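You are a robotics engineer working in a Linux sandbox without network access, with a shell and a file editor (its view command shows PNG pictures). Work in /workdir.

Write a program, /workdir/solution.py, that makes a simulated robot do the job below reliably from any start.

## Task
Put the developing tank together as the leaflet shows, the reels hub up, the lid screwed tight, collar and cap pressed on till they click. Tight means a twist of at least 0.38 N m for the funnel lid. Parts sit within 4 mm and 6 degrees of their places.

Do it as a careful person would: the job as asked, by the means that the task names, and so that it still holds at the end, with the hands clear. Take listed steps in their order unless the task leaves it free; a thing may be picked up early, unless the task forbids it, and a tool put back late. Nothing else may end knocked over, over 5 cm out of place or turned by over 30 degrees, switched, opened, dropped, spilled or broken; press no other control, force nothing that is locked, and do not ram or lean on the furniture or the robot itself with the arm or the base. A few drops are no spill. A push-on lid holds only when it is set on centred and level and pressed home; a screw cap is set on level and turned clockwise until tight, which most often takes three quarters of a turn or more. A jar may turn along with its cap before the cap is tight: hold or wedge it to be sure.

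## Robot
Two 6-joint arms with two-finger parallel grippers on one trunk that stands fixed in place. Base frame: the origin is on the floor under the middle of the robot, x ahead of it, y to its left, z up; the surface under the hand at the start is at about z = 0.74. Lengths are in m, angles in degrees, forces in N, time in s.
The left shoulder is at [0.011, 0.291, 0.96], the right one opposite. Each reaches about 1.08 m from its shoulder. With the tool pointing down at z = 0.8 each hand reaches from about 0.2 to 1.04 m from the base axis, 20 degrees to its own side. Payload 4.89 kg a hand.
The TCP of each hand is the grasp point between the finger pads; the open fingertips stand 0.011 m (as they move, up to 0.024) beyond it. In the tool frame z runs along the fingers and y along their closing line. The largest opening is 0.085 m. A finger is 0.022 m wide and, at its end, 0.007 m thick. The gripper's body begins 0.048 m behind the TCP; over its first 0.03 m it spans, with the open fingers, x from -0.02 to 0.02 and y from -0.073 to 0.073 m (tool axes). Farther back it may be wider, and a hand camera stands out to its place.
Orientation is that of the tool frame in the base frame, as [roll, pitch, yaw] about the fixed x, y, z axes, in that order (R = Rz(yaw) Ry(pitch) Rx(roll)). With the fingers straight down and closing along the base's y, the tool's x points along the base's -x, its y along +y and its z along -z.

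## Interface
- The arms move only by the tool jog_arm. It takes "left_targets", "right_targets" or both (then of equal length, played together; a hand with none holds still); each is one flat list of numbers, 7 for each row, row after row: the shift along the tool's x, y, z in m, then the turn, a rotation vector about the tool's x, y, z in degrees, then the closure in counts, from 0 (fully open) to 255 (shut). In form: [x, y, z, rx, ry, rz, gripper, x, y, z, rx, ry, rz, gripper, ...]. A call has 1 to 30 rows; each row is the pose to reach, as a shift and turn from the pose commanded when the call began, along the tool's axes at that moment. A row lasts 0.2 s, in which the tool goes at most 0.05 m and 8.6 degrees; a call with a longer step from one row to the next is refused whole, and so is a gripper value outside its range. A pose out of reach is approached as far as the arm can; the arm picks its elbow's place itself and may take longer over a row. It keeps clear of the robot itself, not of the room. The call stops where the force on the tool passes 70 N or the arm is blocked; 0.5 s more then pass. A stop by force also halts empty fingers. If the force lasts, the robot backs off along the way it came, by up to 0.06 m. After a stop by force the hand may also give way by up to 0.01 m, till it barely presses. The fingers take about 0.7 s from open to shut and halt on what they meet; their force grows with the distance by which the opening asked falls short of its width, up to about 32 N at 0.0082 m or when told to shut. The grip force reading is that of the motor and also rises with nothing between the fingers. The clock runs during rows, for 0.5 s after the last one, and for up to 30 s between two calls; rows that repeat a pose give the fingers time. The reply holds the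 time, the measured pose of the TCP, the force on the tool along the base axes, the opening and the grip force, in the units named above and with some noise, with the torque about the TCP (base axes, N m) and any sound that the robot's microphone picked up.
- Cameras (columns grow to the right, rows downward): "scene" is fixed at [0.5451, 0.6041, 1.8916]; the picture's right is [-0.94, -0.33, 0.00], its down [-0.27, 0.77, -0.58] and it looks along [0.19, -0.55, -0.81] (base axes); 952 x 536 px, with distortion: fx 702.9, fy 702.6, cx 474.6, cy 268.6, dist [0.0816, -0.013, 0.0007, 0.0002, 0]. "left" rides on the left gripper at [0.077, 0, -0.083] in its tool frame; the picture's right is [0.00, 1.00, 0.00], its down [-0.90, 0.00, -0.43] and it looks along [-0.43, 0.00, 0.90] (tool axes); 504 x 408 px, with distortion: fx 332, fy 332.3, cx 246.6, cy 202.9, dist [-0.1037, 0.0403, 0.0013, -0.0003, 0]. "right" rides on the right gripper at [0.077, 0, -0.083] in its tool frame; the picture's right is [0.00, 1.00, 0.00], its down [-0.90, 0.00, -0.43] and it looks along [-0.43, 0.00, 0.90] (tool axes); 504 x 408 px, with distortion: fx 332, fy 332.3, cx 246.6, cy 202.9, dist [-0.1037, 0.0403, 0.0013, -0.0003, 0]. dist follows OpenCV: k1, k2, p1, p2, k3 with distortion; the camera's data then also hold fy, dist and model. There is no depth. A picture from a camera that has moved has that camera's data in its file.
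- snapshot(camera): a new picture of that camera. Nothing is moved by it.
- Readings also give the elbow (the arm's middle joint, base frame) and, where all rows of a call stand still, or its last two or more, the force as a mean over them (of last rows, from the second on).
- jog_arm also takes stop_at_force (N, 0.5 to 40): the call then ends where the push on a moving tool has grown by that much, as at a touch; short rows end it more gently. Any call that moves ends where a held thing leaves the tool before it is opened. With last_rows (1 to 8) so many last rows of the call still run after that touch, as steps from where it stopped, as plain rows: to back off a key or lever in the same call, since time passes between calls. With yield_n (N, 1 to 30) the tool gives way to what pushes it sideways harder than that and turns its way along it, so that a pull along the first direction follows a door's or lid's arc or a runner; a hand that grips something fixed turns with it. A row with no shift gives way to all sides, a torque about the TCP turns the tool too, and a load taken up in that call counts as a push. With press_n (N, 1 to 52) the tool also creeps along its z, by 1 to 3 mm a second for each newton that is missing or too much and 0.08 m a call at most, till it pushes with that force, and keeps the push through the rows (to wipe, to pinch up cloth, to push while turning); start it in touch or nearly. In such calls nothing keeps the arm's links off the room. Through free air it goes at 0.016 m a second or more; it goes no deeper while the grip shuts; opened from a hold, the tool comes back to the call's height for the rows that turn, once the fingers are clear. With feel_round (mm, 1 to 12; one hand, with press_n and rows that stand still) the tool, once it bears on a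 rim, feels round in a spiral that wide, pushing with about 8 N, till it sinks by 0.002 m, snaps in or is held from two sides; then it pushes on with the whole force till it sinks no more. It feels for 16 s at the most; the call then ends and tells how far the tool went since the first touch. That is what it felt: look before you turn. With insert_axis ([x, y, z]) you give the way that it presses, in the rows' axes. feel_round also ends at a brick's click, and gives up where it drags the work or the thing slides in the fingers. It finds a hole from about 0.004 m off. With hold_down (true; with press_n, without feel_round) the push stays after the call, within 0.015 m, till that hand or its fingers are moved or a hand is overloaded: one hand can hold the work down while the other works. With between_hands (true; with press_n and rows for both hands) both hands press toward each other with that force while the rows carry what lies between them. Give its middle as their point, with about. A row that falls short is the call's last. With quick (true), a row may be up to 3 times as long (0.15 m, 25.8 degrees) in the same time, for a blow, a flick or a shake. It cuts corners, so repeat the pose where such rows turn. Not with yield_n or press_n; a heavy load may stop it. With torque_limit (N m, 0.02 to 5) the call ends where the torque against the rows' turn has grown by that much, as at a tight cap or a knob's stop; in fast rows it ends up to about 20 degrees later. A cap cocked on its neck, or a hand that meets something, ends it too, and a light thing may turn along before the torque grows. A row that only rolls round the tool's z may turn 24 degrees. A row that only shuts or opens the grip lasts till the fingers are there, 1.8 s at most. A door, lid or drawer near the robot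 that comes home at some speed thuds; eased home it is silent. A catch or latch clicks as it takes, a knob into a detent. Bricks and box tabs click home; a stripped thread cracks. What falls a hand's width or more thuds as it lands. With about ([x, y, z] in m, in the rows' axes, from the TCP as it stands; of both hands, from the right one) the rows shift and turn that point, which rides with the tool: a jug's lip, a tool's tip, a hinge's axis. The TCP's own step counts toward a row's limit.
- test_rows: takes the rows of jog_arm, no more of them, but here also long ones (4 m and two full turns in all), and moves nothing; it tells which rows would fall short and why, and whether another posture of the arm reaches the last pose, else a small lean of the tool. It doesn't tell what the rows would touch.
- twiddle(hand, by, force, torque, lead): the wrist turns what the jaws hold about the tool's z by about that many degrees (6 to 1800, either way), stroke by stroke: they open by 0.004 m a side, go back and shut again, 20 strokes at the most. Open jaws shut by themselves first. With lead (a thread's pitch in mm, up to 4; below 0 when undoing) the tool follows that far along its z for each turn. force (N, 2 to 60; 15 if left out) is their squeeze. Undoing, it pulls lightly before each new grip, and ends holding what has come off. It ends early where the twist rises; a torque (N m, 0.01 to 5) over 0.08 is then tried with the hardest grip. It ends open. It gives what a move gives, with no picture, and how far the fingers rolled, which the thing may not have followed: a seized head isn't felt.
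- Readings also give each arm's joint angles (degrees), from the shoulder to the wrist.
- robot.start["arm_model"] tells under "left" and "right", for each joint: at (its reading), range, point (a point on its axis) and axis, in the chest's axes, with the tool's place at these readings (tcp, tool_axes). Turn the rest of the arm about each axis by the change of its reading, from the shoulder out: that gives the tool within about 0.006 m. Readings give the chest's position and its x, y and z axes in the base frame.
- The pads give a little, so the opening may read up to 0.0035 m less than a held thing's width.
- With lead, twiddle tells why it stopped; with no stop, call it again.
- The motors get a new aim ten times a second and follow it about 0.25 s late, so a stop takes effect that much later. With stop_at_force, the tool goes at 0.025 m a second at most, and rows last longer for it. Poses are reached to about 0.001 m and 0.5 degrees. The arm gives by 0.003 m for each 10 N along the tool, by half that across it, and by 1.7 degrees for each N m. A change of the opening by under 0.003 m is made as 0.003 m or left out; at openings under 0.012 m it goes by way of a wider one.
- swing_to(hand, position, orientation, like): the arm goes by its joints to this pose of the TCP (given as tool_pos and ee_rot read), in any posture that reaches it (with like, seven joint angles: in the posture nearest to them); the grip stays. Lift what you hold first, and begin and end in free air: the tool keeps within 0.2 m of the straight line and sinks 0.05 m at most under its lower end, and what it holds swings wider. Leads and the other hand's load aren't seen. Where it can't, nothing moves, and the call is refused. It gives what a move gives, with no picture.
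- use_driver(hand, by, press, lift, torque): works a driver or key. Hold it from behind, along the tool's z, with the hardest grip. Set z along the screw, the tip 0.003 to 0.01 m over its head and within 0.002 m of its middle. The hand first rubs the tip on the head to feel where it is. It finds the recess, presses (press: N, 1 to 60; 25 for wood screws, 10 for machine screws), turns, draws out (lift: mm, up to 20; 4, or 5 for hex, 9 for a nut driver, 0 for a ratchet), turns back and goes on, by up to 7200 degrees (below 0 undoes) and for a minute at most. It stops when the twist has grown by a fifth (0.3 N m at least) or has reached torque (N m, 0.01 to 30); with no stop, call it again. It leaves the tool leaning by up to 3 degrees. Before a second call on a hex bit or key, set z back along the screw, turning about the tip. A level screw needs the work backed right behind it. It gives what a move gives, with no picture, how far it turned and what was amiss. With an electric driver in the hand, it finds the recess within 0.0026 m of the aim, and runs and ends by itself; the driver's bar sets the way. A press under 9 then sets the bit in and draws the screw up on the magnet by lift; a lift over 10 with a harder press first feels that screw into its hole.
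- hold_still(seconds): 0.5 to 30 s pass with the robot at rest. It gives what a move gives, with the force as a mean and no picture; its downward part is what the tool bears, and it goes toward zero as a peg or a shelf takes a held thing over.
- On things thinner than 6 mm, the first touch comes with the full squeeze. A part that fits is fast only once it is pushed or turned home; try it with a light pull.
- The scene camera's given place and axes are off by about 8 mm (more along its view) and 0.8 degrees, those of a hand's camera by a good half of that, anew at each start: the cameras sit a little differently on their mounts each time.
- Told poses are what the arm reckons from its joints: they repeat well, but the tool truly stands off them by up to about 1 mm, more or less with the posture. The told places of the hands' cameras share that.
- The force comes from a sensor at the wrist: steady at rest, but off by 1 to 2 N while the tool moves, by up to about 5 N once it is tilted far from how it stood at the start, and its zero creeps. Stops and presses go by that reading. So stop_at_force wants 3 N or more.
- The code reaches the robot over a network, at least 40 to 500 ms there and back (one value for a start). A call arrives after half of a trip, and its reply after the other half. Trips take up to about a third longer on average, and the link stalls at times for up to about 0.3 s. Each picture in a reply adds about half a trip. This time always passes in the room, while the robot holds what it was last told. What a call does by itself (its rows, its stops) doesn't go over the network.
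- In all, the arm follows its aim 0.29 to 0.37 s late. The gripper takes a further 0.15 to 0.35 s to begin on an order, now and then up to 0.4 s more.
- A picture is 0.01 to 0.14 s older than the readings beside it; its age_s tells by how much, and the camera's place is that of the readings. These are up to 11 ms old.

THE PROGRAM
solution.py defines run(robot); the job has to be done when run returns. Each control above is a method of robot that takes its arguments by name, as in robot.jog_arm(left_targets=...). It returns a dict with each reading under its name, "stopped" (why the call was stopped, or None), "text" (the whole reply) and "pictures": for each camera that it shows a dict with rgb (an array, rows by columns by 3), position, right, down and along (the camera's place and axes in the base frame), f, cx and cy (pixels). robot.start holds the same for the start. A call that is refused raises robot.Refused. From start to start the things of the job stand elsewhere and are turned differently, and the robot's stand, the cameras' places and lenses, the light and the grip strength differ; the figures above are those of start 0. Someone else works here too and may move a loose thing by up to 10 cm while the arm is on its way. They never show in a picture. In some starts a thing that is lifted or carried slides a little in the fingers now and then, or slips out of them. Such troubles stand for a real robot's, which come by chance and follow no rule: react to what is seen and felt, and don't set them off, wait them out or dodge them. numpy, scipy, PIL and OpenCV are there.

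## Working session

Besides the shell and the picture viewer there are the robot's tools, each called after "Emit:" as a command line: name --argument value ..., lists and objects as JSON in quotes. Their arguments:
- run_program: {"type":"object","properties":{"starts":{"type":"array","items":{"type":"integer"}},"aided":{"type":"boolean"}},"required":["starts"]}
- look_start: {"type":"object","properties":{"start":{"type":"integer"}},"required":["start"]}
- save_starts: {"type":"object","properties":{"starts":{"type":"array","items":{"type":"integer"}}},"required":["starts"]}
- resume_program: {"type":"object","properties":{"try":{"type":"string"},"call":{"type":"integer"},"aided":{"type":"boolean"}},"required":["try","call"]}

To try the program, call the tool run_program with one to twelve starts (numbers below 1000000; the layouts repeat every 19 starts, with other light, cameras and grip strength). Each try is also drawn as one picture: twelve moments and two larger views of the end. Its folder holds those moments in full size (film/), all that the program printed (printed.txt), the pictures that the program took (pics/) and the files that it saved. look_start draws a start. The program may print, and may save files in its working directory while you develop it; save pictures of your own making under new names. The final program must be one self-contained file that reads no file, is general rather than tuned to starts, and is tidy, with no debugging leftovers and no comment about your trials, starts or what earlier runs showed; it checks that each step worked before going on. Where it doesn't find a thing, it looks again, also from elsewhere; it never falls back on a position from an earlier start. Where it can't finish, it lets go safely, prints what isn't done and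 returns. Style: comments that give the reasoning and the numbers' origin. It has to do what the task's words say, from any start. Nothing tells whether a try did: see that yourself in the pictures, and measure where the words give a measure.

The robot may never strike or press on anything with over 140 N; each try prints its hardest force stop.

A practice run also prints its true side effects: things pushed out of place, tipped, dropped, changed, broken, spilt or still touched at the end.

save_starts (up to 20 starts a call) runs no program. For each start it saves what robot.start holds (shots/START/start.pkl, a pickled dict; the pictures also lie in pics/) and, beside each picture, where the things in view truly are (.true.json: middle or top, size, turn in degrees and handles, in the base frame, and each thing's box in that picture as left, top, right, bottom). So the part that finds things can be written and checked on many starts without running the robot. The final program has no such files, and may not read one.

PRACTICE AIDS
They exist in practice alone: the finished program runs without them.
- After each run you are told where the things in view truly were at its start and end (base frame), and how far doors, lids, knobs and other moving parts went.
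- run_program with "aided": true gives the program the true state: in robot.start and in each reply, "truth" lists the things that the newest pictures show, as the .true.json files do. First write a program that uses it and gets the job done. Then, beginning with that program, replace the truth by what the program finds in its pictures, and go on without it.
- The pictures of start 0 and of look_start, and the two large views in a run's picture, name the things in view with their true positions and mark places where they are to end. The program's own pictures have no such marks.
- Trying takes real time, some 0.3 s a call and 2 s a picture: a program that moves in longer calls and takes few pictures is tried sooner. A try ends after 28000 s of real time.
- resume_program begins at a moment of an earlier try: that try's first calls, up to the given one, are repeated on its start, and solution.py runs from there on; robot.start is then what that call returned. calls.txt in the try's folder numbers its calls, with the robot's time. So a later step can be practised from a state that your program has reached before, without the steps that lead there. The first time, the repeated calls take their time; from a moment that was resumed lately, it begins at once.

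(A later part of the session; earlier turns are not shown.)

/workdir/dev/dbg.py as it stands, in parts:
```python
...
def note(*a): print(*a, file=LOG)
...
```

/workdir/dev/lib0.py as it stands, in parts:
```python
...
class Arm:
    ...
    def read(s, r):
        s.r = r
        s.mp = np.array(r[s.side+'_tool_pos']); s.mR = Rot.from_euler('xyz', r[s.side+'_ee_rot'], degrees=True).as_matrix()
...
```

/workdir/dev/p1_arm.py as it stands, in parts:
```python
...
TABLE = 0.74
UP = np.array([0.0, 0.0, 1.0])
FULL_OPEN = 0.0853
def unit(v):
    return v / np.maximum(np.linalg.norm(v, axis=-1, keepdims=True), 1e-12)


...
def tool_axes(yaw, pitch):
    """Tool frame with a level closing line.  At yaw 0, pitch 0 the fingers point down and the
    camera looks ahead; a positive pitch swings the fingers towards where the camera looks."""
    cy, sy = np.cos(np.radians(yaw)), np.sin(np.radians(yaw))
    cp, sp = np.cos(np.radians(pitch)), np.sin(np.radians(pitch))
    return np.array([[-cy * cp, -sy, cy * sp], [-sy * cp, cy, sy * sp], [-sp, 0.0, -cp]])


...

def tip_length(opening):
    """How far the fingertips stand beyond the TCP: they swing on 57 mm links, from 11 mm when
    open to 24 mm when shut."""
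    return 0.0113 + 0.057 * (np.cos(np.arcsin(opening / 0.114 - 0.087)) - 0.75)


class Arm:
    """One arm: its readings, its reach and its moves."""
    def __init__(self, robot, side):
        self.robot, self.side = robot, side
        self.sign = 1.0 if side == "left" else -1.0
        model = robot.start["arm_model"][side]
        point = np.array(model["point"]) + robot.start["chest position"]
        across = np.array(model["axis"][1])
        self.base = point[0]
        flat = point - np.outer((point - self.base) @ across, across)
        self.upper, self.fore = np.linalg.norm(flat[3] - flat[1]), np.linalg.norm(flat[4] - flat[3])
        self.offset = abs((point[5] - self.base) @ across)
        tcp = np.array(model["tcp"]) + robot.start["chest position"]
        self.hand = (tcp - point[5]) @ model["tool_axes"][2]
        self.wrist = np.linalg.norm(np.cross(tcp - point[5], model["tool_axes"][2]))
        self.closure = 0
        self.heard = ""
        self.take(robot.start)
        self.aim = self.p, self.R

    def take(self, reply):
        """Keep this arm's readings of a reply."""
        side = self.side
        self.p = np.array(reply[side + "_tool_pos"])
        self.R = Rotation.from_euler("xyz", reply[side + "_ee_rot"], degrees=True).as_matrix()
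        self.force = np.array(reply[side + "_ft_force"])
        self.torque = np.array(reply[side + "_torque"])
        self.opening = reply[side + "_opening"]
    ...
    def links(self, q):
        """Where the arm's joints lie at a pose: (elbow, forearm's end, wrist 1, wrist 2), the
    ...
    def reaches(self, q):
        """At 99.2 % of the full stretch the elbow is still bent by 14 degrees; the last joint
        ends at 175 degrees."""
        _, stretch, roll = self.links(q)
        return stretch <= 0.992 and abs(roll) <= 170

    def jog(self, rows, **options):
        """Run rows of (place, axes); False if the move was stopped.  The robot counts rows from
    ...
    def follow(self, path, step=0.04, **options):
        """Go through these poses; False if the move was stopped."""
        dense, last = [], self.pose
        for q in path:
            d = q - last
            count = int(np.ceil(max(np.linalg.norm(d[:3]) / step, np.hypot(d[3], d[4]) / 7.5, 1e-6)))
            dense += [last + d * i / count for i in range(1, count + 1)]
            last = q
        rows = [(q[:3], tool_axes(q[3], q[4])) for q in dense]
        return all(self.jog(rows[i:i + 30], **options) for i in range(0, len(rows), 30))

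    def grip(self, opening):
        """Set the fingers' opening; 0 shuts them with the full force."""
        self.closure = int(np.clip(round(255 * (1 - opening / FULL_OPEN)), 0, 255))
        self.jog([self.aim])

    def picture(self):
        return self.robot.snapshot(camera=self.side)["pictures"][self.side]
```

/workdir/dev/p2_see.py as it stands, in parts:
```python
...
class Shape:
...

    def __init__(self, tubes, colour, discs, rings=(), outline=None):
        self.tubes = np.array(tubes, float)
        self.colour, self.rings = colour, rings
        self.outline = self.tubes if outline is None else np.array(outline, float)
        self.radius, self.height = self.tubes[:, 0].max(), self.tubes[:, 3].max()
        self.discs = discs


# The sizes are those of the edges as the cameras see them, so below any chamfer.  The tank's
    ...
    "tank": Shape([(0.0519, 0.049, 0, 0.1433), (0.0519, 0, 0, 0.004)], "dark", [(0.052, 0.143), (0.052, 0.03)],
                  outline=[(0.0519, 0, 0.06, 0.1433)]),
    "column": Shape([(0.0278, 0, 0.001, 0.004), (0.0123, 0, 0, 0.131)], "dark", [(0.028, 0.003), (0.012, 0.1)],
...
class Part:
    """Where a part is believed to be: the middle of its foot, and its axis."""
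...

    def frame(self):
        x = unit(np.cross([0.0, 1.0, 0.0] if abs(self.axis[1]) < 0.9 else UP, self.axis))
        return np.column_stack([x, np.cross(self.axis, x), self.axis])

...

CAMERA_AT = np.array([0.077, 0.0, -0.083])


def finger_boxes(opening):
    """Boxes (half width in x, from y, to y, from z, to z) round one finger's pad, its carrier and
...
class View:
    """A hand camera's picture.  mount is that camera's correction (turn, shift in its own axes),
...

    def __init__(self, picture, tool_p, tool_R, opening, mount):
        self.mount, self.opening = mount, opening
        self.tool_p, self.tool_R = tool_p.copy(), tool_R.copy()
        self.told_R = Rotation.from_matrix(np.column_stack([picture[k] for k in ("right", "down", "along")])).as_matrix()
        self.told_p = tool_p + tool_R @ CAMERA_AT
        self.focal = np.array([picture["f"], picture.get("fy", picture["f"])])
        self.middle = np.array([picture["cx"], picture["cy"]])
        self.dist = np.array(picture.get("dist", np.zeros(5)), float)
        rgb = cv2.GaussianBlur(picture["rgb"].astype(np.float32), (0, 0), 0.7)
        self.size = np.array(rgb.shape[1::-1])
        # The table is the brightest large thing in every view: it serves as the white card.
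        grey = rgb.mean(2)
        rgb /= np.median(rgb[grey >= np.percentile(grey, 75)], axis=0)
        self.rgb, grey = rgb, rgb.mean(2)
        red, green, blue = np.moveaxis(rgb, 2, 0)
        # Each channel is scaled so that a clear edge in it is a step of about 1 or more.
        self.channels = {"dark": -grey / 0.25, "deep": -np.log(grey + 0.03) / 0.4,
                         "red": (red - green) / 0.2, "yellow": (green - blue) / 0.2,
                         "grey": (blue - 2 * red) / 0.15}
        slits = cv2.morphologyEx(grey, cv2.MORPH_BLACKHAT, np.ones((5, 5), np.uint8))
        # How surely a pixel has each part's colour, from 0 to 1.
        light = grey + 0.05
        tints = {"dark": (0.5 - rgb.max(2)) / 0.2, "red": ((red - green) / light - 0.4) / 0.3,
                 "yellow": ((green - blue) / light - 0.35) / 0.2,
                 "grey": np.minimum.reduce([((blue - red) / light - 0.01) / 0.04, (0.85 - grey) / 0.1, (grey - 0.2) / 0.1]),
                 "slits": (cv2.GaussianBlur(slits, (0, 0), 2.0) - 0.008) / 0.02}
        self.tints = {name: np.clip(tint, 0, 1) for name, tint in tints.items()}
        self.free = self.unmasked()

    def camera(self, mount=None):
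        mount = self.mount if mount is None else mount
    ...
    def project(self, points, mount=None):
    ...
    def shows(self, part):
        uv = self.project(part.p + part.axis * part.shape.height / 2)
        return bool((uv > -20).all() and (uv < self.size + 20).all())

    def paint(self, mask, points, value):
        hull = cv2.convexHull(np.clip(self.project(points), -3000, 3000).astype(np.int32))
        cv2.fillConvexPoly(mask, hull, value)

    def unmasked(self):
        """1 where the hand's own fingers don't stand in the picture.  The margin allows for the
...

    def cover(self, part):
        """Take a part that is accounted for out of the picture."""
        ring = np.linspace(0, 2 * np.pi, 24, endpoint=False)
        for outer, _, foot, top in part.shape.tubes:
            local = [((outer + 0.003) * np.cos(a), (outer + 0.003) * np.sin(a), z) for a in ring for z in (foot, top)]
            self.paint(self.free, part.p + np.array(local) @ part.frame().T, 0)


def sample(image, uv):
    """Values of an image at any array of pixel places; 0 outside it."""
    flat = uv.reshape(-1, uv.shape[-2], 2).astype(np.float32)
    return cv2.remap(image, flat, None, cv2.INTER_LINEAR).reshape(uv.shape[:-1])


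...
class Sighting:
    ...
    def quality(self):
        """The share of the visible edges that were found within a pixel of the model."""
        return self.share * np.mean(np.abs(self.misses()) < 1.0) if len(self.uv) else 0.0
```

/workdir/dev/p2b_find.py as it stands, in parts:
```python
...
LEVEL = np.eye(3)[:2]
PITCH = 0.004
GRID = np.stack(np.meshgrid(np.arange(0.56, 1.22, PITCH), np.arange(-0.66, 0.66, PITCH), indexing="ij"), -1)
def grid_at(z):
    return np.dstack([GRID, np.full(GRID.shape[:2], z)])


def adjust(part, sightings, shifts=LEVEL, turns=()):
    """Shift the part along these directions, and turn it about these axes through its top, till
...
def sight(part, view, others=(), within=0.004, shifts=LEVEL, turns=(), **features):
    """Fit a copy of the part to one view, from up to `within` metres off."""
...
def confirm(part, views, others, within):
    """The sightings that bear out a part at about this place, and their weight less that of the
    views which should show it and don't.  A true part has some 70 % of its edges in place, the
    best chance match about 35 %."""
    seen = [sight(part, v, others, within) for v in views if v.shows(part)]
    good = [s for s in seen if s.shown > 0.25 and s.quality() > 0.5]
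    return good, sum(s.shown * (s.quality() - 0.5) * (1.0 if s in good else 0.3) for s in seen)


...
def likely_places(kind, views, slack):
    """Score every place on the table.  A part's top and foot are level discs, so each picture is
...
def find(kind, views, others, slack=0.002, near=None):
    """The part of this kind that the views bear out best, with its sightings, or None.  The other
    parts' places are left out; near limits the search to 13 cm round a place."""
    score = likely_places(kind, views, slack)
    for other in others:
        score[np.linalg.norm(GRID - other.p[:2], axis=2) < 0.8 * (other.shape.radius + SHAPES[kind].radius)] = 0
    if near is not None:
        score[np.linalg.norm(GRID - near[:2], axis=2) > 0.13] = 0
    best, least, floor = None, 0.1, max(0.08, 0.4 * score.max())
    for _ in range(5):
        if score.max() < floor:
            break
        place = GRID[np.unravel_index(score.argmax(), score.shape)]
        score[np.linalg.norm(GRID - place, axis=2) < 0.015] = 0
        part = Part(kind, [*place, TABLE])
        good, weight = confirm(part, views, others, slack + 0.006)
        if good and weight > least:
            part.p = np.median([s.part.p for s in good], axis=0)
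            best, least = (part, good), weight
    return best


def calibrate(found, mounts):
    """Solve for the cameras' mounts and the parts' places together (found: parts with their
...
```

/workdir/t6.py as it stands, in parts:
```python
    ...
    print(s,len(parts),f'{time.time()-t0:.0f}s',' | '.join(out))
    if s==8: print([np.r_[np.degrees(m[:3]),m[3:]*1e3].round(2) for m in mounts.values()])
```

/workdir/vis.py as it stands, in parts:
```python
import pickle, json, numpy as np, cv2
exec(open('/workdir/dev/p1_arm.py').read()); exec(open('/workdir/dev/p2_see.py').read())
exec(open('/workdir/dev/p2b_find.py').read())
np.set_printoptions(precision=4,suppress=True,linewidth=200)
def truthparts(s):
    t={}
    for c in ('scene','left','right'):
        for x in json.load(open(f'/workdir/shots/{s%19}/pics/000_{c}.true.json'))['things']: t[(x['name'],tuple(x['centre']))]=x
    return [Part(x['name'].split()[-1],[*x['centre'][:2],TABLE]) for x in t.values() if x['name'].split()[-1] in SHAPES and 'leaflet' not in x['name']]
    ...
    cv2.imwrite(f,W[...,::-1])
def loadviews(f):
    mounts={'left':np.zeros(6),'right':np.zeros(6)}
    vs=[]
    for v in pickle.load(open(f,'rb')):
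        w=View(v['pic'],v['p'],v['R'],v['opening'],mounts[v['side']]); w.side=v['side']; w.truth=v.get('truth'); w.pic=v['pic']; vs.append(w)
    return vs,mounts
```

```bash
cd /workdir; python3 - <<'E'
s=open('dev/p1_arm.py').read()
s=s.replace('''        self.aim = self.p, self.R
''','''        self.aim = self.p, self.R
        # The camera is rigid on the hand; mount is the correction that calibration finds for it.
        camera = robot.start["pictures"][side]
        axes = np.column_stack([camera[k] for k in ("right", "down", "along")])
        self.camera_at = self.R.T @ (camera["position"] - self.p)
        self.camera_axes = Rotation.from_matrix(self.R.T @ axes).as_matrix()
        self.mount = np.zeros(6)
        self.load = None        # the part in the fingers, in the tool's axes
''')
s=s.replace('''        self.closure = int(np.clip(round(255 * (1 - opening / FULL_OPEN)), 0, 255))
        self.jog([self.aim])
''','''        self.closure = counts(opening)
        self.jog([self.aim])

    def shift(self, height, **options):
        """Go straight up or down to this height."""
        return self.follow([np.r_[self.aim[0][:2], height, self.level()]], **options)

    def level(self):
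        """The present yaw and pitch, the pitch as planned: a whole multiple of 5 degrees."""
        return self.pose[3], 5 * round(self.pose[4] / 5)
''')
s=s.replace('''def tip_length(''','''def counts(opening):
    return int(np.clip(round(255 * (1 - opening / FULL_OPEN)), 0, 255))


def tip_length(''')
open('dev/p1_arm.py','w').write(s)
s=open('dev/p2_see.py').read()
s=s.replace('''CAMERA_AT = np.array([0.077, 0.0, -0.083])


''','')
i=s.index('    def __init__(self, picture, tool_p'); j=s.index('        self.focal =')
s=s[:i]+'''    def __init__(self, picture, arm):
        self.mount, self.opening, self.tool_p, self.tool_R = arm.mount, arm.opening, arm.p, arm.R
        self.told_p, self.told_R = arm.p + arm.R @ arm.camera_at, arm.R @ arm.camera_axes
'''+s[j:]
s=s.replace('''    def frame(self):''','''    def moved(self, p, R):
        """A copy, turned by R and then shifted by p."""
        return Part(self.kind, p + R @ self.p, R @ self.axis)

    def frame(self):''')
i=s.index('    def cover(self'); j=s.index('def sample(')
s=s[:i]+'''    def uncovered(self, parts):
        """Like free, but also without these parts."""
        mask, ring = self.free.copy(), np.linspace(0, 2 * np.pi, 24, endpoint=False)
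        for part in parts:
            for radius, top in part.shape.bulk:
                local = [((radius + 0.004) * np.cos(a), (radius + 0.004) * np.sin(a), z) for a in ring for z in (0, top)]
                self.paint(mask, part.p + np.array(local) @ part.frame().T, 0)
        return mask


'''+s[j:]
s=s.replace('''rings=(), outline=None):
        self.tubes''','''rings=(), outline=None, fins=()):
        self.tubes''').replace('''        self.discs = discs
''','''        self.discs = discs
        self.bulk = [(outer, top + 0.002) for outer, _, _, top in tubes] + list(fins)
''').replace('''outline=[(0.0519, 0, 0.06, 0.1433)]),''','''outline=[(0.0519, 0, 0.06, 0.1433)], fins=[(0.077, 0.125)]),''')
s=s.replace('''        self.free = self.unmasked()

''','''        # Bare table is light, plain and without colour; shadows dim it to about 0.6.
        colour = np.ptp(rgb, axis=2) / light
        self.bare = ((grey > 0.55) & (colour < 0.12) & (self.tints["slits"] < 0.5)).astype(np.float32)
        self.taken = ((grey < 0.4) | (colour > 0.2)).astype(np.float32)
        self.free = self.unmasked()

''')
open('dev/p2_see.py','w').write(s)
s=open('vis.py').read()
i=s.index('def loadviews')
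s=s[:i]+'''class FakeRobot: pass
def loadviews(f):
    st=int(f.split('start')[1].split('/')[0]); rb=FakeRobot(); rb.start=pickle.load(open(f'/workdir/shots/{st%19}/start.pkl','rb'))
    arms={k:Arm(rb,k) for k in ('left','right')}
    vs=[]
    for v in pickle.load(open(f,'rb')):
        a=arms[v['side']]; a.p,a.R,a.opening=v['p'],v['R'],v['opening']
        w=View(v['pic'],a); w.side=v['side']; w.truth=v.get('truth'); w.pic=v['pic']; vs.append(w)
    return vs,{k:a.mount for k,a in arms.items()}
'''
open('vis.py','w').write(s)
E
cat > dev/p3_plan.py <<'E'


# -------------------------------------------------------------------------------- planning

class Grip:
    """How a part is held: the width that the fingers then read, the height of their tips over the
    part's foot, the opening to come with, and how far beside the part's axis they close."""

    def __init__(self, width, tip, opening, aside=0.0):
        self.width, self.tip, self.opening, self.aside = width, tip, opening, aside

    def pose(self, part, yaw, pitch):
        """A leaning finger (22 mm wide) keeps its low corner at the tips' height, near the axis."""
        R, lean = tool_axes(yaw, pitch), abs(np.sin(np.radians(pitch)))
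        tips = part.p + UP * (self.tip + (0.011 - 0.008 * lean) * lean) - 0.008 * lean * np.sign(pitch) * R[:, 0]
        return pose(tips - tip_length(self.width) * R[:, 2] + self.aside * R[:, 1], yaw, pitch)

    def hover(self, part, yaw, pitch):
        """The pose to look from and to come from: the tips 35 mm short of the part's top."""
        back = part.shape.height - self.tip + 0.035
        return self.pose(part, yaw, pitch) - np.r_[back * tool_axes(yaw, pitch)[:, 2], 0, 0]


GRIPS = {
    "tank": Grip(0.004, 0.124, 0.03, aside=0.0504),     # by its wall
    "column": Grip(0.025, 0.108, 0.05),
    "reel": Grip(0.034, 0.044, 0.06),                   # by its hub, just over the flange
    "collar": Grip(0.0365, 0.003, 0.06),
    "lid": Grip(0.0477, 0.018, 0.075),                  # by its neck
    "rod": Grip(0.019, 0.051, 0.045),                   # by its head
    "cap": Grip(0.056, 0.004, 0.085),
}

# Balls (x, y, z, radius; tool axes) round the gripper's body, the wrist and the camera.
HAND = np.array([(0, 0, -0.09, 0.042), (0, 0, -0.13, 0.045), (0, 0, -0.18, 0.05), (0, 0, -0.24, 0.065),
                 (0.08, 0, -0.097, 0.033), (0.05, 0, -0.13, 0.03)])
CLUTTER_TOP = TABLE + 0.033     # what isn't a part is taken to be as high as the rod's holder


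def finger_balls(opening):
    y, tip = opening / 2, tip_length(opening)
    return np.array([(0, side * out, z, radius) for side in (1, -1) for out, z, radius in
                     ((y + 0.002, tip - 0.01, 0.012), (y + 0.005, tip - 0.03, 0.013),
                      (y + 0.012, tip - 0.055, 0.02), (0.035 + y / 3, -0.063, 0.025))])


def gap_to_columns(balls, columns):
    """The least gap between balls (x, y, z, radius) and upright cylinders (x, y, radius, top)."""
    if not len(columns):
        return 1.0
    flat = np.linalg.norm(balls[:, None, :2] - columns[:, :2], axis=2) - columns[:, 2]
    return (np.hypot(np.maximum(flat, 0), np.maximum(balls[:, 2:3] - columns[:, 3], 0)) - balls[:, 3:]).min()


def columns_of(parts):
    return np.array([(*p.p[:2], radius, p.p[2] + top) for p in parts for radius, top in p.shape.bulk]).reshape(-1, 4)


def cell(xy):
    return tuple(np.clip(np.round((xy - GRID[0, 0]) / PITCH).astype(int), 0, np.array(GRID.shape[:2]) - 1).T)


def distance_to(mask):
    return PITCH * cv2.distanceTransform((~mask).astype(np.uint8), cv2.DIST_L2, 5)


class Room:
    """The obstacles as they are known now.  target is the part to be gripped or set down: only
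    the fingers may come near it."""

    def __init__(self, parts, ground, target=None):
        self.columns = columns_of([p for p in parts if p is not target])
        self.target = columns_of([target] if target else [])
        self.clutter, self.ground = distance_to(ground < 0), ground
        # The leaflet leans back behind the parts; nothing of the arm goes farther out than they do.
        self.back = max([1.03] + [p.p[0] + p.shape.radius for p in parts if p is target])

    def gap(self, arm, q, opening, load=None):
        """The least gap between the arm at a pose, with what it holds, and anything else."""
        R = tool_axes(q[3], q[4])
        fingers, hand = (np.c_[q[:3] + b[:, :3] @ R.T, b[:, 3]] for b in (finger_balls(opening), HAND))
        elbow, end, wrist, _ = arm.links(q)[0]
        forearm = [(*(end + share * (elbow - end)), 0.06) for share in (0, 0.2, 0.4, 0.7)]
        body = np.vstack([hand, (*wrist, 0.065), forearm])
        balls = np.vstack([fingers, body])
        over_clutter = np.hypot(self.clutter[cell(balls[:, :2])], np.maximum(balls[:, 2] - CLUTTER_TOP, 0))
        behind = self.back + 0.45 * (balls[:, 2] - TABLE) - balls[:, 0]
        gaps = [gap_to_columns(balls, self.columns), gap_to_columns(body, self.target),
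                (np.minimum(over_clutter, behind) - balls[:, 3]).min(), (body[:, 2] - body[:, 3]).min() - TABLE]
        if load:
            foot, radius = q[:3] + R @ load.p, load.shape.bulk[-1][0] if load.kind == "tank" else load.shape.radius
            gaps.append(gap_to_columns(np.array([[*foot, 0]]), self.columns + [0, 0, radius, 0]))
        return min(gaps)

    def grasps(self, arm, part, grip, pitches):
        """The ways (cost, yaw, pitch) in which an arm can grip or set down a part, best first:
        little lean, then up to 25 mm of room."""
        ways = []
        for pitch in pitches:
            for yaw in np.arange(-210, 211, 15):
                poses = grip.pose(part, yaw, pitch), grip.hover(part, yaw, pitch)
                if all(arm.reaches(q) for q in (*poses, poses[0] + [0, 0, 0.03, 0, 0])):
                    gap = min(self.gap(arm, q, grip.opening) for q in poses)
                    if gap > 0.003:
                        ways.append((abs(pitch) / 50 - 30 * min(gap, 0.025) + abs(yaw) / 2000, yaw, pitch))
        return sorted(ways)

    def route(self, arm, goal):
        """A path that goes up, across and down, as low as leaves 15 mm of room on the way across.
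        Where a pose is out of reach, it is drawn in towards the arm's base."""
        start = np.r_[arm.aim[0], arm.level()]
        opening = max(arm.opening, FULL_OPEN * (1 - arm.closure / 255))
        # Across, the tips or the load stay over the low parts (66 mm), wherever these may be.
        hanging = -(arm.R @ arm.load.p)[2] if arm.load else 0.03
        far = np.linalg.norm(goal[:2] - start[:2]) > 0.02 or np.abs(goal[3:] - start[3:]).max() > 5
        lowest = max(start[2], goal[2], TABLE + 0.08 + hanging if far else 0)
        for height in np.arange(lowest, 1.2, 0.015):
            corners = [start, pose((*start[:2], height), *start[3:]), pose((*goal[:2], height), *goal[3:]), goal]
            legs = [[self.within_reach(arm, q) for q in between(a, b, 0.02)] for a, b in zip(corners, corners[1:])]
            gaps = [min([self.gap(arm, q, opening, arm.load) for q in leg], default=1) for leg in legs]
            ends = [min(self.gap(arm, q, opening, arm.load), 0.004) - 0.001 for q in (start, goal)]
            if gaps[0] >= ends[0] and gaps[1] >= (0.015 if far else min(ends)) and gaps[2] >= ends[1]:
                return [q for leg in legs for q in (leg[::-2][::-1])]
        return None

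    @staticmethod
    def within_reach(arm, q):
        inward = np.r_[0.003 * unit((arm.base - q[:3]) * [1, 1, 0]), 0, 0]
        while arm.links(q)[1] > 0.992:
            q = q + inward
        return q

    def spots(self, part):
        """Places on bare table where a part would stand at least 20 mm from anything else, with
        that gap."""
        radius = max(r for r, _ in part.shape.bulk)
        gap = distance_to(self.ground <= 0) + 0.01
        for x, y, r, _ in self.columns:
            gap = np.minimum(gap, np.linalg.norm(GRID - (x, y), axis=2) - r)
        places, gap = GRID[::3, ::3], gap[::3, ::3] - radius
        good = (gap > 0.02) & (places[..., 0] + radius < 1.0)
        return places[good], gap[good]
E
python3 - <<'E'
s=open('/workdir/dev/p1_arm.py').read()
i=s.index('        dense, last = [], self.pose'); j=s.index('        return all(self.jog(rows[i')
s=s[:i]+'''        corners = [self.pose, *path]
        rows = [(q[:3], tool_axes(q[3], q[4])) for a, b in zip(corners, path) for q in between(a, b, step) or [b]]
'''+s[j:]
s=s.replace('''def counts(''','''def between(a, b, step):
    """Poses from just after a to b, at most step metres and 3.5 degrees per 20 mm of step apart."""
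    d = b - a
    count = int(np.ceil(max(np.linalg.norm(d[:3]) / step, np.hypot(d[3], d[4]) / (3.7 if step == 0.02 else 7.5)) - 1e-6))
    return [a + d * i / count for i in range(1, count + 1)]


def counts(''')
s=s.replace('''def between(a, b, step):
    """Poses from just after a to b, at most step metres and 3.5 degrees per 20 mm of step apart."""''','''def between(a, b, step=0.04, degrees=7.5):
    """Poses from just after a to b, at most step metres and so many degrees apart."""''').replace("(3.7 if step == 0.02 else 7.5)","degrees")
open('/workdir/dev/p1_arm.py','w').write(s)
s=open('/workdir/dev/p3_plan.py').read()
s=s.replace("between(a, b, 0.02)]","between(a, b, 0.02, 3.7)]")
open('/workdir/dev/p3_plan.py','w').write(s)
E
python3 t6.py 2>&1 | cut -c1-60
```

```text
0 8 12s lid 0.4,0.4 n6 w1.9 | ree 0.3,0.3 n7 w2.9 | ree 0.3,
11 7 12s lid -0.0,0.3 n8 w3.0 | ree 0.3,0.1 n4 w1.1 | col 0.
12 8 14s lid -0.4,-0.5 n6 w2.5 | ree -0.2,0.2 n6 w2.3 | ree 
15 8 13s lid 0.0,0.4 n6 w2.5 | ree -0.3,0.2 n6 w2.1 | ree -0
17 8 17s lid 0.3,0.3 n8 w3.1 | ree 0.2,0.2 n7 w2.5 | ree 0.2
18 8 17s lid -0.7,1.2 n7 w3.1 | ree 0.8,-0.4 n5 w1.8 | ree 1
3 8 14s lid 0.3,0.5 n4 w1.5 | ree 0.4,0.2 n8 w2.6 | ree -0.3
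4 8 17s lid -0.6,0.0 n7 w2.7 | ree -0.5,-1.0 n7 w2.6 | ree -
5 8 16s lid -0.4,0.6 n7 w3.0 | ree -0.1,-0.5 n3 w1.2 | ree -
6 8 17s lid -0.3,-0.2 n6 w2.4 | ree -0.0,0.2 n8 w2.7 | ree -
8 8 15s lid 0.3,0.7 n8 w3.1 | ree 0.8,0.8 n8 w2.8 | ree 0.0,
[array([-0.4 ,  0.23,  0.24, -2.77, -1.17,  3.72]), array([ 
9 8 13s lid -0.5,-0.3 n8 w3.2 | ree -0.6,-0.9 n3 w1.0 | ree 
```

```bash
cd /workdir; cat > t7.py <<'E'
from vis import *
vs,mounts=loadviews('runs/013_start11/views.pkl'); T=truthparts(11)
score=likely_places('reel',vs,.008)
for _ in range(7):
    place = GRID[np.unravel_index(score.argmax(), score.shape)]; m=score.max()
    score[np.linalg.norm(GRID - place, axis=2) < 0.015] = 0
    part=Part('reel',[*place,TABLE])
    print(place,round(m,2),[(i,round(float(s.shown),2),round(float(s.quality()),2)) for i,s in ((i,sight(part,v,[],.014)) for i,v in enumerate(vs) if v.shows(part))])
E
python3 t7.py
```

```text
[0.776 0.368] 0.53 [(0, 1.0, 0.55), (1, 0.74, 0.73), (2, 0.05, 0.81), (3, 1.0, 0.6), (4, 0.43, 0.72)]
[0.76  0.368] 0.45 [(0, 1.0, 0.54), (1, 0.74, 0.73), (3, 1.0, 0.62), (4, 0.5, 0.43)]
[0.776 0.384] 0.43 [(0, 1.0, 0.55), (1, 0.74, 0.73), (3, 1.0, 0.31)]
[0.772 0.352] 0.43 [(0, 1.0, 0.36), (1, 0.66, 0.38), (2, 0.17, 0.38), (3, 1.0, 0.63), (4, 0.43, 0.72)]
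[0.984 0.432] 0.43 [(0, 1.0, 0.28), (1, 1.0, 0.44), (2, 0.0, 0.0), (3, 0.08, 0.39)]
[0.792 0.368] 0.4 [(0, 1.0, 0.55), (1, 0.74, 0.73), (2, 0.17, 0.23), (3, 1.0, 0.6), (4, 0.5, 0.47)]
[0.76  0.384] 0.38 [(0, 1.0, 0.37), (1, 0.78, 0.35), (3, 1.0, 0.28)]
```

```bash
cd /workdir; python3 - <<'E'
s=open('dev/p2b_find.py').read()
s=s.replace("score[np.linalg.norm(GRID - place, axis=2) < 0.015] = 0","score[np.linalg.norm(GRID - place, axis=2) < 0.01 + SHAPES[kind].radius / 2] = 0").replace("others, slack + 0.006)","others, 2 * slack + 0.005)").replace("for _ in range(5):","for _ in range(4):")
open('dev/p2b_find.py','w').write(s)
E
sed -i 's/sight(part,v,\[\],.014)/sight(part,v,[],.021)/; s/< 0.015/< 0.033/; s/range(7)/range(3)/' t7.py; python3 t7.py; cat >> t7.py <<'E'
t=[t for t in T if t.kind=='reel'][0]; v=vs[1]; part=Part('reel',[.984,.432,TABLE])
for w in (.004,.008,.014,.02):
    s=sight(part,v,[],w); print(w,s.part.p,s.quality(),s.share, t.p)
E
python3 t7.py | tail -4
```

```text
[0.776 0.368] 0.53 [(0, 1.0, 0.54), (1, 0.74, 0.73), (2, 0.17, 0.36), (3, 1.0, 0.6), (4, 0.43, 0.72)]
[0.984 0.432] 0.43 [(0, 1.0, 0.28), (1, 1.0, 0.44), (2, 0.07, 0.36), (3, 0.08, 0.39)]
[0.764 0.336] 0.3 [(0, 1.0, 0.07), (1, 0.45, 0.12), (2, 0.27, 0.25), (3, 1.0, 0.1), (4, 0.56, 0.35)]
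0.004 [0.983 0.436 0.74 ] 0.4277777777777778 0.8666666666666667 [0.986 0.438 0.74 ]
0.008 [0.983  0.4357 0.74  ] 0.4388888888888889 0.8805555555555555 [0.986 0.438 0.74 ]
0.014 [0.983  0.4357 0.74  ] 0.4361111111111111 0.8777777777777778 [0.986 0.438 0.74 ]
0.02 [0.983  0.4358 0.74  ] 0.4305555555555556 0.8805555555555555 [0.986 0.438 0.74 ]
```

```bash
cd /workdir; python3 - <<'E'
s=open('dev/p2b_find.py').read()
s=s.replace('''    seen = [sight(part, v, others, within) for v in views if v.shows(part)]
''','''    seen = [sight(part, v, others, within, LEVEL if v.mount.any() else np.eye(3)) for v in views if v.shows(part)]
''').replace('''    best chance match about 35 %."""''','''    best chance match about 35 %.  A camera not yet calibrated may be off in height, too."""''').replace('''            part.p = np.median([s.part.p for s in good], axis=0)
''','''            part.p[:2] = np.median([s.part.p[:2] for s in good], axis=0)
            adjust(part, good)
''')
open('dev/p2b_find.py','w').write(s)
s=open('t6.py').read()
s=s.replace("if s==8:","if s in(8,11):")
open('t6.py','w').write(s)
E
cat > dev/p4_bench.py <<'E'


# ------------------------------------------------------------- looking, moving, picking up

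class Setback(Exception):
    """Something went wrong that another attempt may mend."""


KINDS = ("lid", "reel", "reel", "collar", "tank", "column", "cap", "rod")    # the plainest to see first
# Poses for the left arm, mirrored for the right: straight down over the table's front, and leaning
# out over its back.  Their yaws differ widely, which is what tells a camera's mount.
SURVEY = [(0.68, 0.42, 1.10, 0, 0), (0.92, 0.40, 1.07, 150, -25), (0.88, 0.10, 1.07, 135, -25),
          (0.68, 0.12, 1.10, 0, 0), (0.80, 0.25, 1.00, -90, 0)]
SECOND_LOOK = [(0.70, 0.50, 0.98, -30, 0), (0.95, 0.48, 0.99, 170, -25), (0.95, 0.22, 0.99, 150, -25),
               (0.90, 0.02, 0.99, 135, -25), (0.72, 0.02, 0.98, 30, 0), (0.72, 0.27, 0.98, 0, 0)]
PARKED = (0.55, 0.55, 1.10, 0, 0)
MIRROR = np.array([1, -1, 1, -1, 1])
TOUCH = 5.0     # N; the wrist's reading is off by up to 2 N while it moves


class Bench:
    """What is known of the table, and how the arms move things about on it."""

    def __init__(self, robot):
        self.robot = robot
        self.arms = [Arm(robot, side) for side in ("left", "right")]
        self.busy = list(self.arms)     # the arms that are not parked
        self.loose = []                 # parts that stand on the table, the tank among them
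        self.fitted = []                # parts that are in or on the tank
        self.ground = np.zeros(GRID.shape[:2], int)     # 1 bare, -1 taken by something else, 0 not seen

    @property
    def tank(self):
        return next(p for p in self.loose if p.kind == "tank")

    def room(self, target=None):
        if target and target.kind == "tank":
            return Room(self.loose, self.ground, target)
        return Room(self.loose + self.fitted, self.ground, target)

    def sided(self, arm, q):
        return np.array(q, float) * (1 if arm.side == "left" else MIRROR)

    def park(self, arm):
        if arm in self.busy:
            self.move(arm, self.sided(arm, PARKED))
            self.busy.remove(arm)

    def travel(self, arm, goal, target=None):
        """Bring an arm to a pose; only one arm is over the table at a time."""
        for other in self.arms:
            if other is not arm:
                self.park(other)
        self.busy = [arm]
        self.move(arm, goal, target)

    def move(self, arm, goal, target=None):
        path = self.room(target).route(arm, goal) or self.room().route(arm, goal)
        if path is None:
            raise Setback("no free way for the arm")
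        if not arm.follow(path or [goal]):
            raise Setback("the arm was stopped: " + arm.stopped)

    def look(self, arm):
        view = View(arm.picture(), arm)
        keep_view(view, arm)
        return view

    def note_ground(self, view, arm):
        """Keep what a view shows of the table between the parts.  A place is taken if something
        shows both at its foot and at the clutter's height."""
        shown = view.uncovered(self.loose + self.fitted + ([arm.load.moved(arm.p, arm.R)] if arm.load else []))
        foot, top = (view.project(grid_at(z)) for z in (TABLE, CLUTTER_TOP - 0.006))
        self.ground[sample(view.bare * shown, foot) > 0.9] = 1
        self.ground[np.minimum(sample(view.taken * shown, foot), sample(view.taken * shown, top)) > 0.9] = -1

    def settle_ground(self, part):
        self.ground[np.linalg.norm(GRID - part.p[:2], axis=2) < max(r for r, _ in part.shape.bulk) + 0.004] = 1

    def survey(self):
        """Find all parts, and calibrate both hand cameras on them."""
        views = self.tour(SURVEY)
        mounts = [arm.mount for arm in self.arms]
        found = []
        for kind in KINDS[:5]:
            hit = find(kind, [v for v, _ in views], [part for part, _ in found], slack=0.008)
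            found += [hit] if hit else []
        if not found:
            raise Setback("no part was found on the table")
        calibrate(found, mounts)
        for view, _ in views:
            view.free = view.unmasked()
        self.loose = [part for part, _ in found]
        self.complete(views)
        calibrate([(p, confirm(p, [v for v, _ in views], self.besides(p), 0.003)[0]) for p in self.loose], mounts)
        for view, arm in views:
            self.note_ground(view, arm)
        for part in self.loose:
            self.settle_ground(part)

    def tour(self, poses):
        views = []
        for arm in self.arms:
            for q in poses:
                self.travel(arm, self.sided(arm, q))
                views.append((self.look(arm), arm))
        return views

    def besides(self, part):
        return [p for p in self.loose + self.fitted if p is not part]

    def missing(self):
        kinds = list(KINDS)
        for part in self.loose + self.fitted + [arm.load for arm in self.arms if arm.load]:
            kinds.remove(part.kind)
        return kinds

    def complete(self, views):
        """Find the parts whose places aren't known: in these views, else from nearer by."""
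        for again in (False, True):
            if again and self.missing():
                views += self.tour(SECOND_LOOK)
            for kind in self.missing():
                hit = find(kind, [v for v, _ in views], self.besides(None))
                self.loose += [hit[0]] if hit else []
        if self.missing():
            raise Setback("not found: " + ", ".join(self.missing()))

    def spot(self, arm, part):
        """Look at a part from close by and correct its place."""
        view = self.look(arm)
        seen = sight(part, view, self.besides(part), 0.006)
        note('spot', part.kind, (seen.part.p - part.p) * 1e3, round(seen.shown, 2), round(seen.quality(), 2), truth_error(seen.part))
        if seen.shown < 0.25 or seen.quality() < 0.5:
            self.refind(arm, part, view)
            raise Setback("the " + part.kind + " wasn't where it had been")
        part.p = seen.part.p
        self.note_ground(view, arm)

    def refind(self, arm, part, view):
        """Look for a part that has left its place: near it first, then everywhere."""
        views = [(view, arm)]
        self.travel(arm, Room.within_reach(arm, arm.pose + np.r_[-0.16 * arm.R[:, 2], 0, 0]))
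        views.append((self.look(arm), arm))
        hit = find(part.kind, [v for v, _ in views], self.besides(part), near=part.p)
        if not hit:
            views = self.tour(SURVEY)
            hit = find(part.kind, [v for v, _ in views], self.besides(part))
        if not hit:
            views = self.tour(SECOND_LOOK)
            hit = find(part.kind, [v for v, _ in views], self.besides(part))
        if not hit:
            raise GiveUp("the " + part.kind + " can't be found")
        self.shift_part(part, hit[0].p)
        for seen, by in views:
            self.note_ground(seen, by)
        self.settle_ground(part)

    def shift_part(self, part, p):
        """Note a part's new place; what is fitted goes along with the tank."""
        for other in self.fitted if part.kind == "tank" else ():
            other.p = other.p + p - part.p
        part.p = np.array(p)

    def pick(self, arm, part, grip, yaw, pitch):
        """Grip a part that stands on the table, and measure how it sits in the fingers."""
        arm.closure = counts(grip.opening)
        self.travel(arm, grip.hover(part, yaw, pitch))
        self.spot(arm, part)
        path = [grip.hover(part, yaw, pitch), grip.pose(part, yaw, pitch)]
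        if not arm.follow(path, stop_at_force=TOUCH) and np.linalg.norm(arm.p - path[1][:3]) > 0.003:
            arm.follow(path[:1])
            raise Setback("the fingers met something on the way to the " + part.kind)
        arm.grip(0)
        # The fingers centre the part along their closing line.
        across = arm.R[:, 1]
        self.shift_part(part, part.p + across * (across @ (arm.p - part.p) - grip.aside) * [1, 1, 0])
        seen = sight(part, self.look(arm), self.besides(part))
        note('gripped', part.kind, arm.opening, (seen.part.p - part.p) * 1e3, round(seen.shown, 2), round(seen.quality(), 2), truth_error(seen.part))
        if abs(arm.opening - grip.width) > 0.003 or seen.quality() < 0.4:
            arm.grip(grip.opening)
            arm.follow(path[:1])
            raise Setback("the " + part.kind + " wasn't gripped well")
        self.shift_part(part, seen.part.p)
        self.loose.remove(part)
        arm.load, arm.hold = part.moved(-arm.R.T @ arm.p, arm.R.T), grip
        arm.follow([np.r_[arm.aim[0], yaw, pitch] + [0, 0, 0.02, 0, 0]])

    def carrying(self, arm, foot, yaw):
        """The pose that puts the load's foot at this place."""
        pitch = arm.level()[1]
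        return pose(foot - tool_axes(yaw, pitch) @ arm.load.p, yaw, pitch)

    def lower(self, arm, foot, touches):
        """Lower the load till its foot is at this height or it meets something, and return the
        foot's height.  A stop takes 0.25 s, so the last 6 mm to where it may touch go at 10 mm/s."""
        hanging = -(arm.R @ arm.load.p)[2]
        heights, z = [], arm.p[2] - hanging
        while z > foot:
            slow = [touch + 0.006 for touch in touches if touch - 0.004 < z]
            z = max(foot, z - 0.002 if any(z <= begin + 1e-6 for begin in slow) else max([z - 0.04] + slow))
            heights.append(z)
        arm.follow([np.r_[arm.aim[0][:2], z + hanging, arm.level()] for z in heights], stop_at_force=TOUCH - 1)
        return arm.p[2] - hanging

    def let_go(self, arm, opening):
        """Open the fingers and return the part as it then stands."""
        part = arm.load.moved(arm.p, arm.R)
        part.axis, arm.load = UP, None
        arm.grip(opening)
        return part

    def set_down(self, arm, place, yaw):
        """Stand the load on the table."""
        grip = arm.hold
        self.travel(arm, self.carrying(arm, np.r_[place, TABLE + 0.02], yaw))
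        height = self.lower(arm, TABLE - 0.004, [TABLE])
        note('set down', height - TABLE)
        if height > TABLE + 0.006:
            raise Setback("something is in the way on the table")
        part = self.let_go(arm, grip.opening)
        part.p[2] = TABLE
        self.loose.append(part)
        arm.follow([grip.hover(part, *arm.level())])
        return part

    def relay(self, part, suits, worth):
        """Move a part to the best free place that suits (worth rates places), leaning the hand as
        little as it takes to reach both."""
        room, grip = self.room(part), GRIPS[part.kind]
        places, gaps = room.spots(part)
        places = places[np.argsort(-worth(places) - 3 * np.minimum(gaps, 0.04))]
        for lean in (0, 10, 20, 30, 40):
            ways = [(*way, i) for i, arm in enumerate(self.arms) for way in room.grasps(arm, part, grip, {lean, -lean})[:1]]
            for _, yaw, pitch, i in sorted(ways):
                arm = self.arms[i]
                near = places[np.linalg.norm(places - arm.base[:2], axis=1) < 0.9 + 0.004 * lean]
                for place in near[:60]:
                    there = Part(part.kind, [*place, TABLE])
                    after = Room([p for p in self.besides(part) if part.kind != "tank" or p in self.loose] + [there], self.ground, there)
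                    downs = after.grasps(arm, there, grip, [pitch]) if suits(there, after) else []
                    if downs:
                        note('relay', part.kind, arm.side, yaw, pitch, place)
                        self.pick(arm, part, grip, yaw, pitch)
                        self.set_down(arm, place, min(downs, key=lambda way: way[0] + abs(way[1] - yaw) / 600)[1])
                        return
        raise GiveUp("the " + part.kind + " is out of reach")
E
python3 t6.py 2>&1 | cut -c1-220
```

```text
0 8 14s lid 0.4,0.4 n6 w1.9 | ree 0.3,0.3 n7 w2.9 | ree 0.3,-0.2 n6 w2.4 | col 0.5,0.4 n5 w1.7 | tan -0.6,0.0 n4 w1.1 | col 0.4,0.2 n5 w1.8 | cap 0.1,-0.0 n7 w2.6 | rod 0.2,0.2 n8 w3.5
11 8 13s lid -0.0,0.3 n8 w3.1 | ree 0.3,0.1 n4 w1.1 | ree -0.3,-0.1 n1 w0.3 | col 0.3,0.2 n7 w1.9 | tan 0.3,-0.6 n6 w1.5 | col -0.3,0.5 n5 w1.3 | cap 0.3,0.4 n8 w3.4 | rod 0.4,0.7 n6 w2.0
[array([  0.69,  -0.29,   0.35,   0.39,   3.15, -12.44]), array([ 0.56,  0.05, -0.22,  1.13, -4.23,  5.24])]
12 8 14s lid -0.4,-0.5 n6 w2.5 | ree -0.2,0.2 n6 w2.3 | ree 0.1,0.1 n3 w1.2 | col -0.7,-0.4 n6 w2.3 | tan 0.1,0.1 n5 w1.2 | col 0.2,0.2 n6 w2.4 | cap -0.5,-0.3 n8 w3.8 | rod -0.7,0.2 n3 w0.4
15 8 13s lid 0.0,0.4 n6 w2.5 | ree -0.3,0.2 n6 w2.1 | ree -0.3,-0.8 n4 w1.1 | col -0.0,-0.2 n3 w1.3 | tan -0.6,-0.4 n5 w1.0 | col 0.9,-0.6 n2 w0.6 | cap -0.0,-0.0 n7 w3.0 | rod -0.1,0.6 n7 w2.7
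17 8 15s lid 0.3,0.3 n8 w3.1 | ree 0.2,0.2 n7 w2.5 | ree 0.2,-0.4 n7 w2.1 | col -0.3,-0.7 n4 w1.5 | tan 0.7,-0.5 n5 w0.8 | col 0.3,0.2 n6 w2.1 | cap 0.2,-0.5 n8 w3.8 | rod 0.7,0.4 n7 w2.5
18 8 15s lid -0.7,1.2 n7 w3.1 | ree 0.8,-0.4 n5 w1.8 | ree 1.4,-1.7 n4 w1.4 | col -0.5,0.8 n7 w2.4 | tan 0.6,-1.1 n5 w1.6 | col -0.2,-1.0 n6 w1.6 | cap -0.6,0.2 n7 w2.8 | rod -0.1,1.3 n6 w1.7
3 8 15s lid 0.3,0.5 n4 w1.5 | ree 0.4,0.2 n8 w2.6 | ree -0.3,-0.4 n4 w1.0 | col -0.5,-0.1 n4 w1.2 | tan -0.2,0.1 n6 w1.2 | col 0.0,0.3 n7 w2.1 | cap 0.5,-0.3 n5 w2.2 | rod 0.3,-0.1 n3 w1.3
4 8 17s lid -0.6,0.0 n7 w2.7 | ree -0.5,-1.0 n7 w2.6 | ree -0.7,-1.5 n5 w2.1 | col -0.6,-0.8 n7 w2.6 | tan -0.3,-0.3 n5 w1.4 | col -0.1,-1.0 n4 w1.5 | cap -0.3,-0.0 n3 w1.5 | rod -0.2,0.5 n8 w3.0
5 8 15s lid -0.4,0.6 n7 w3.0 | ree -0.1,-0.5 n3 w1.2 | ree -0.1,-0.6 n3 w1.0 | col 0.4,0.3 n8 w3.1 | tan -0.4,0.4 n4 w1.1 | col -0.1,0.9 n6 w2.1 | cap -0.1,0.6 n7 w3.0 | rod -0.2,0.5 n3 w1.5
6 8 16s lid -0.3,-0.2 n6 w2.4 | ree -0.0,0.2 n8 w2.7 | ree -0.2,-0.4 n5 w1.9 | col -0.0,0.1 n8 w3.1 | tan 0.3,0.1 n5 w0.9 | col 0.2,-0.1 n7 w3.0 | cap -0.4,0.4 n4 w1.8 | rod 0.0,0.5 n4 w1.5
8 8 14s lid 0.4,0.7 n8 w3.1 | ree 0.8,0.8 n8 w2.8 | ree 0.0,-0.0 n3 w1.2 | col 1.0,0.6 n6 w1.9 | tan 0.9,0.4 n4 w1.2 | col 0.9,0.9 n6 w2.1 | cap 0.7,0.5 n7 w3.0 | rod 0.3,-0.3 n7 w2.8
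[array([-0.4 ,  0.23,  0.24, -2.76, -1.17,  3.73]), array([ 0.33, -0.38,  0.  , -2.29,  3.27, -1.83])]
9 8 12s lid -0.5,-0.3 n8 w3.2 | ree -0.6,-0.9 n3 w1.0 | ree -1.0,-0.0 n2 w0.7 | col -0.9,-1.0 n4 w1.4 | tan -0.4,-0.4 n6 w1.3 | col 0.0,0.3 n7 w1.5 | cap -0.0,-0.2 n6 w2.6 | rod -0.8,-0.3 n8 w2.9
```

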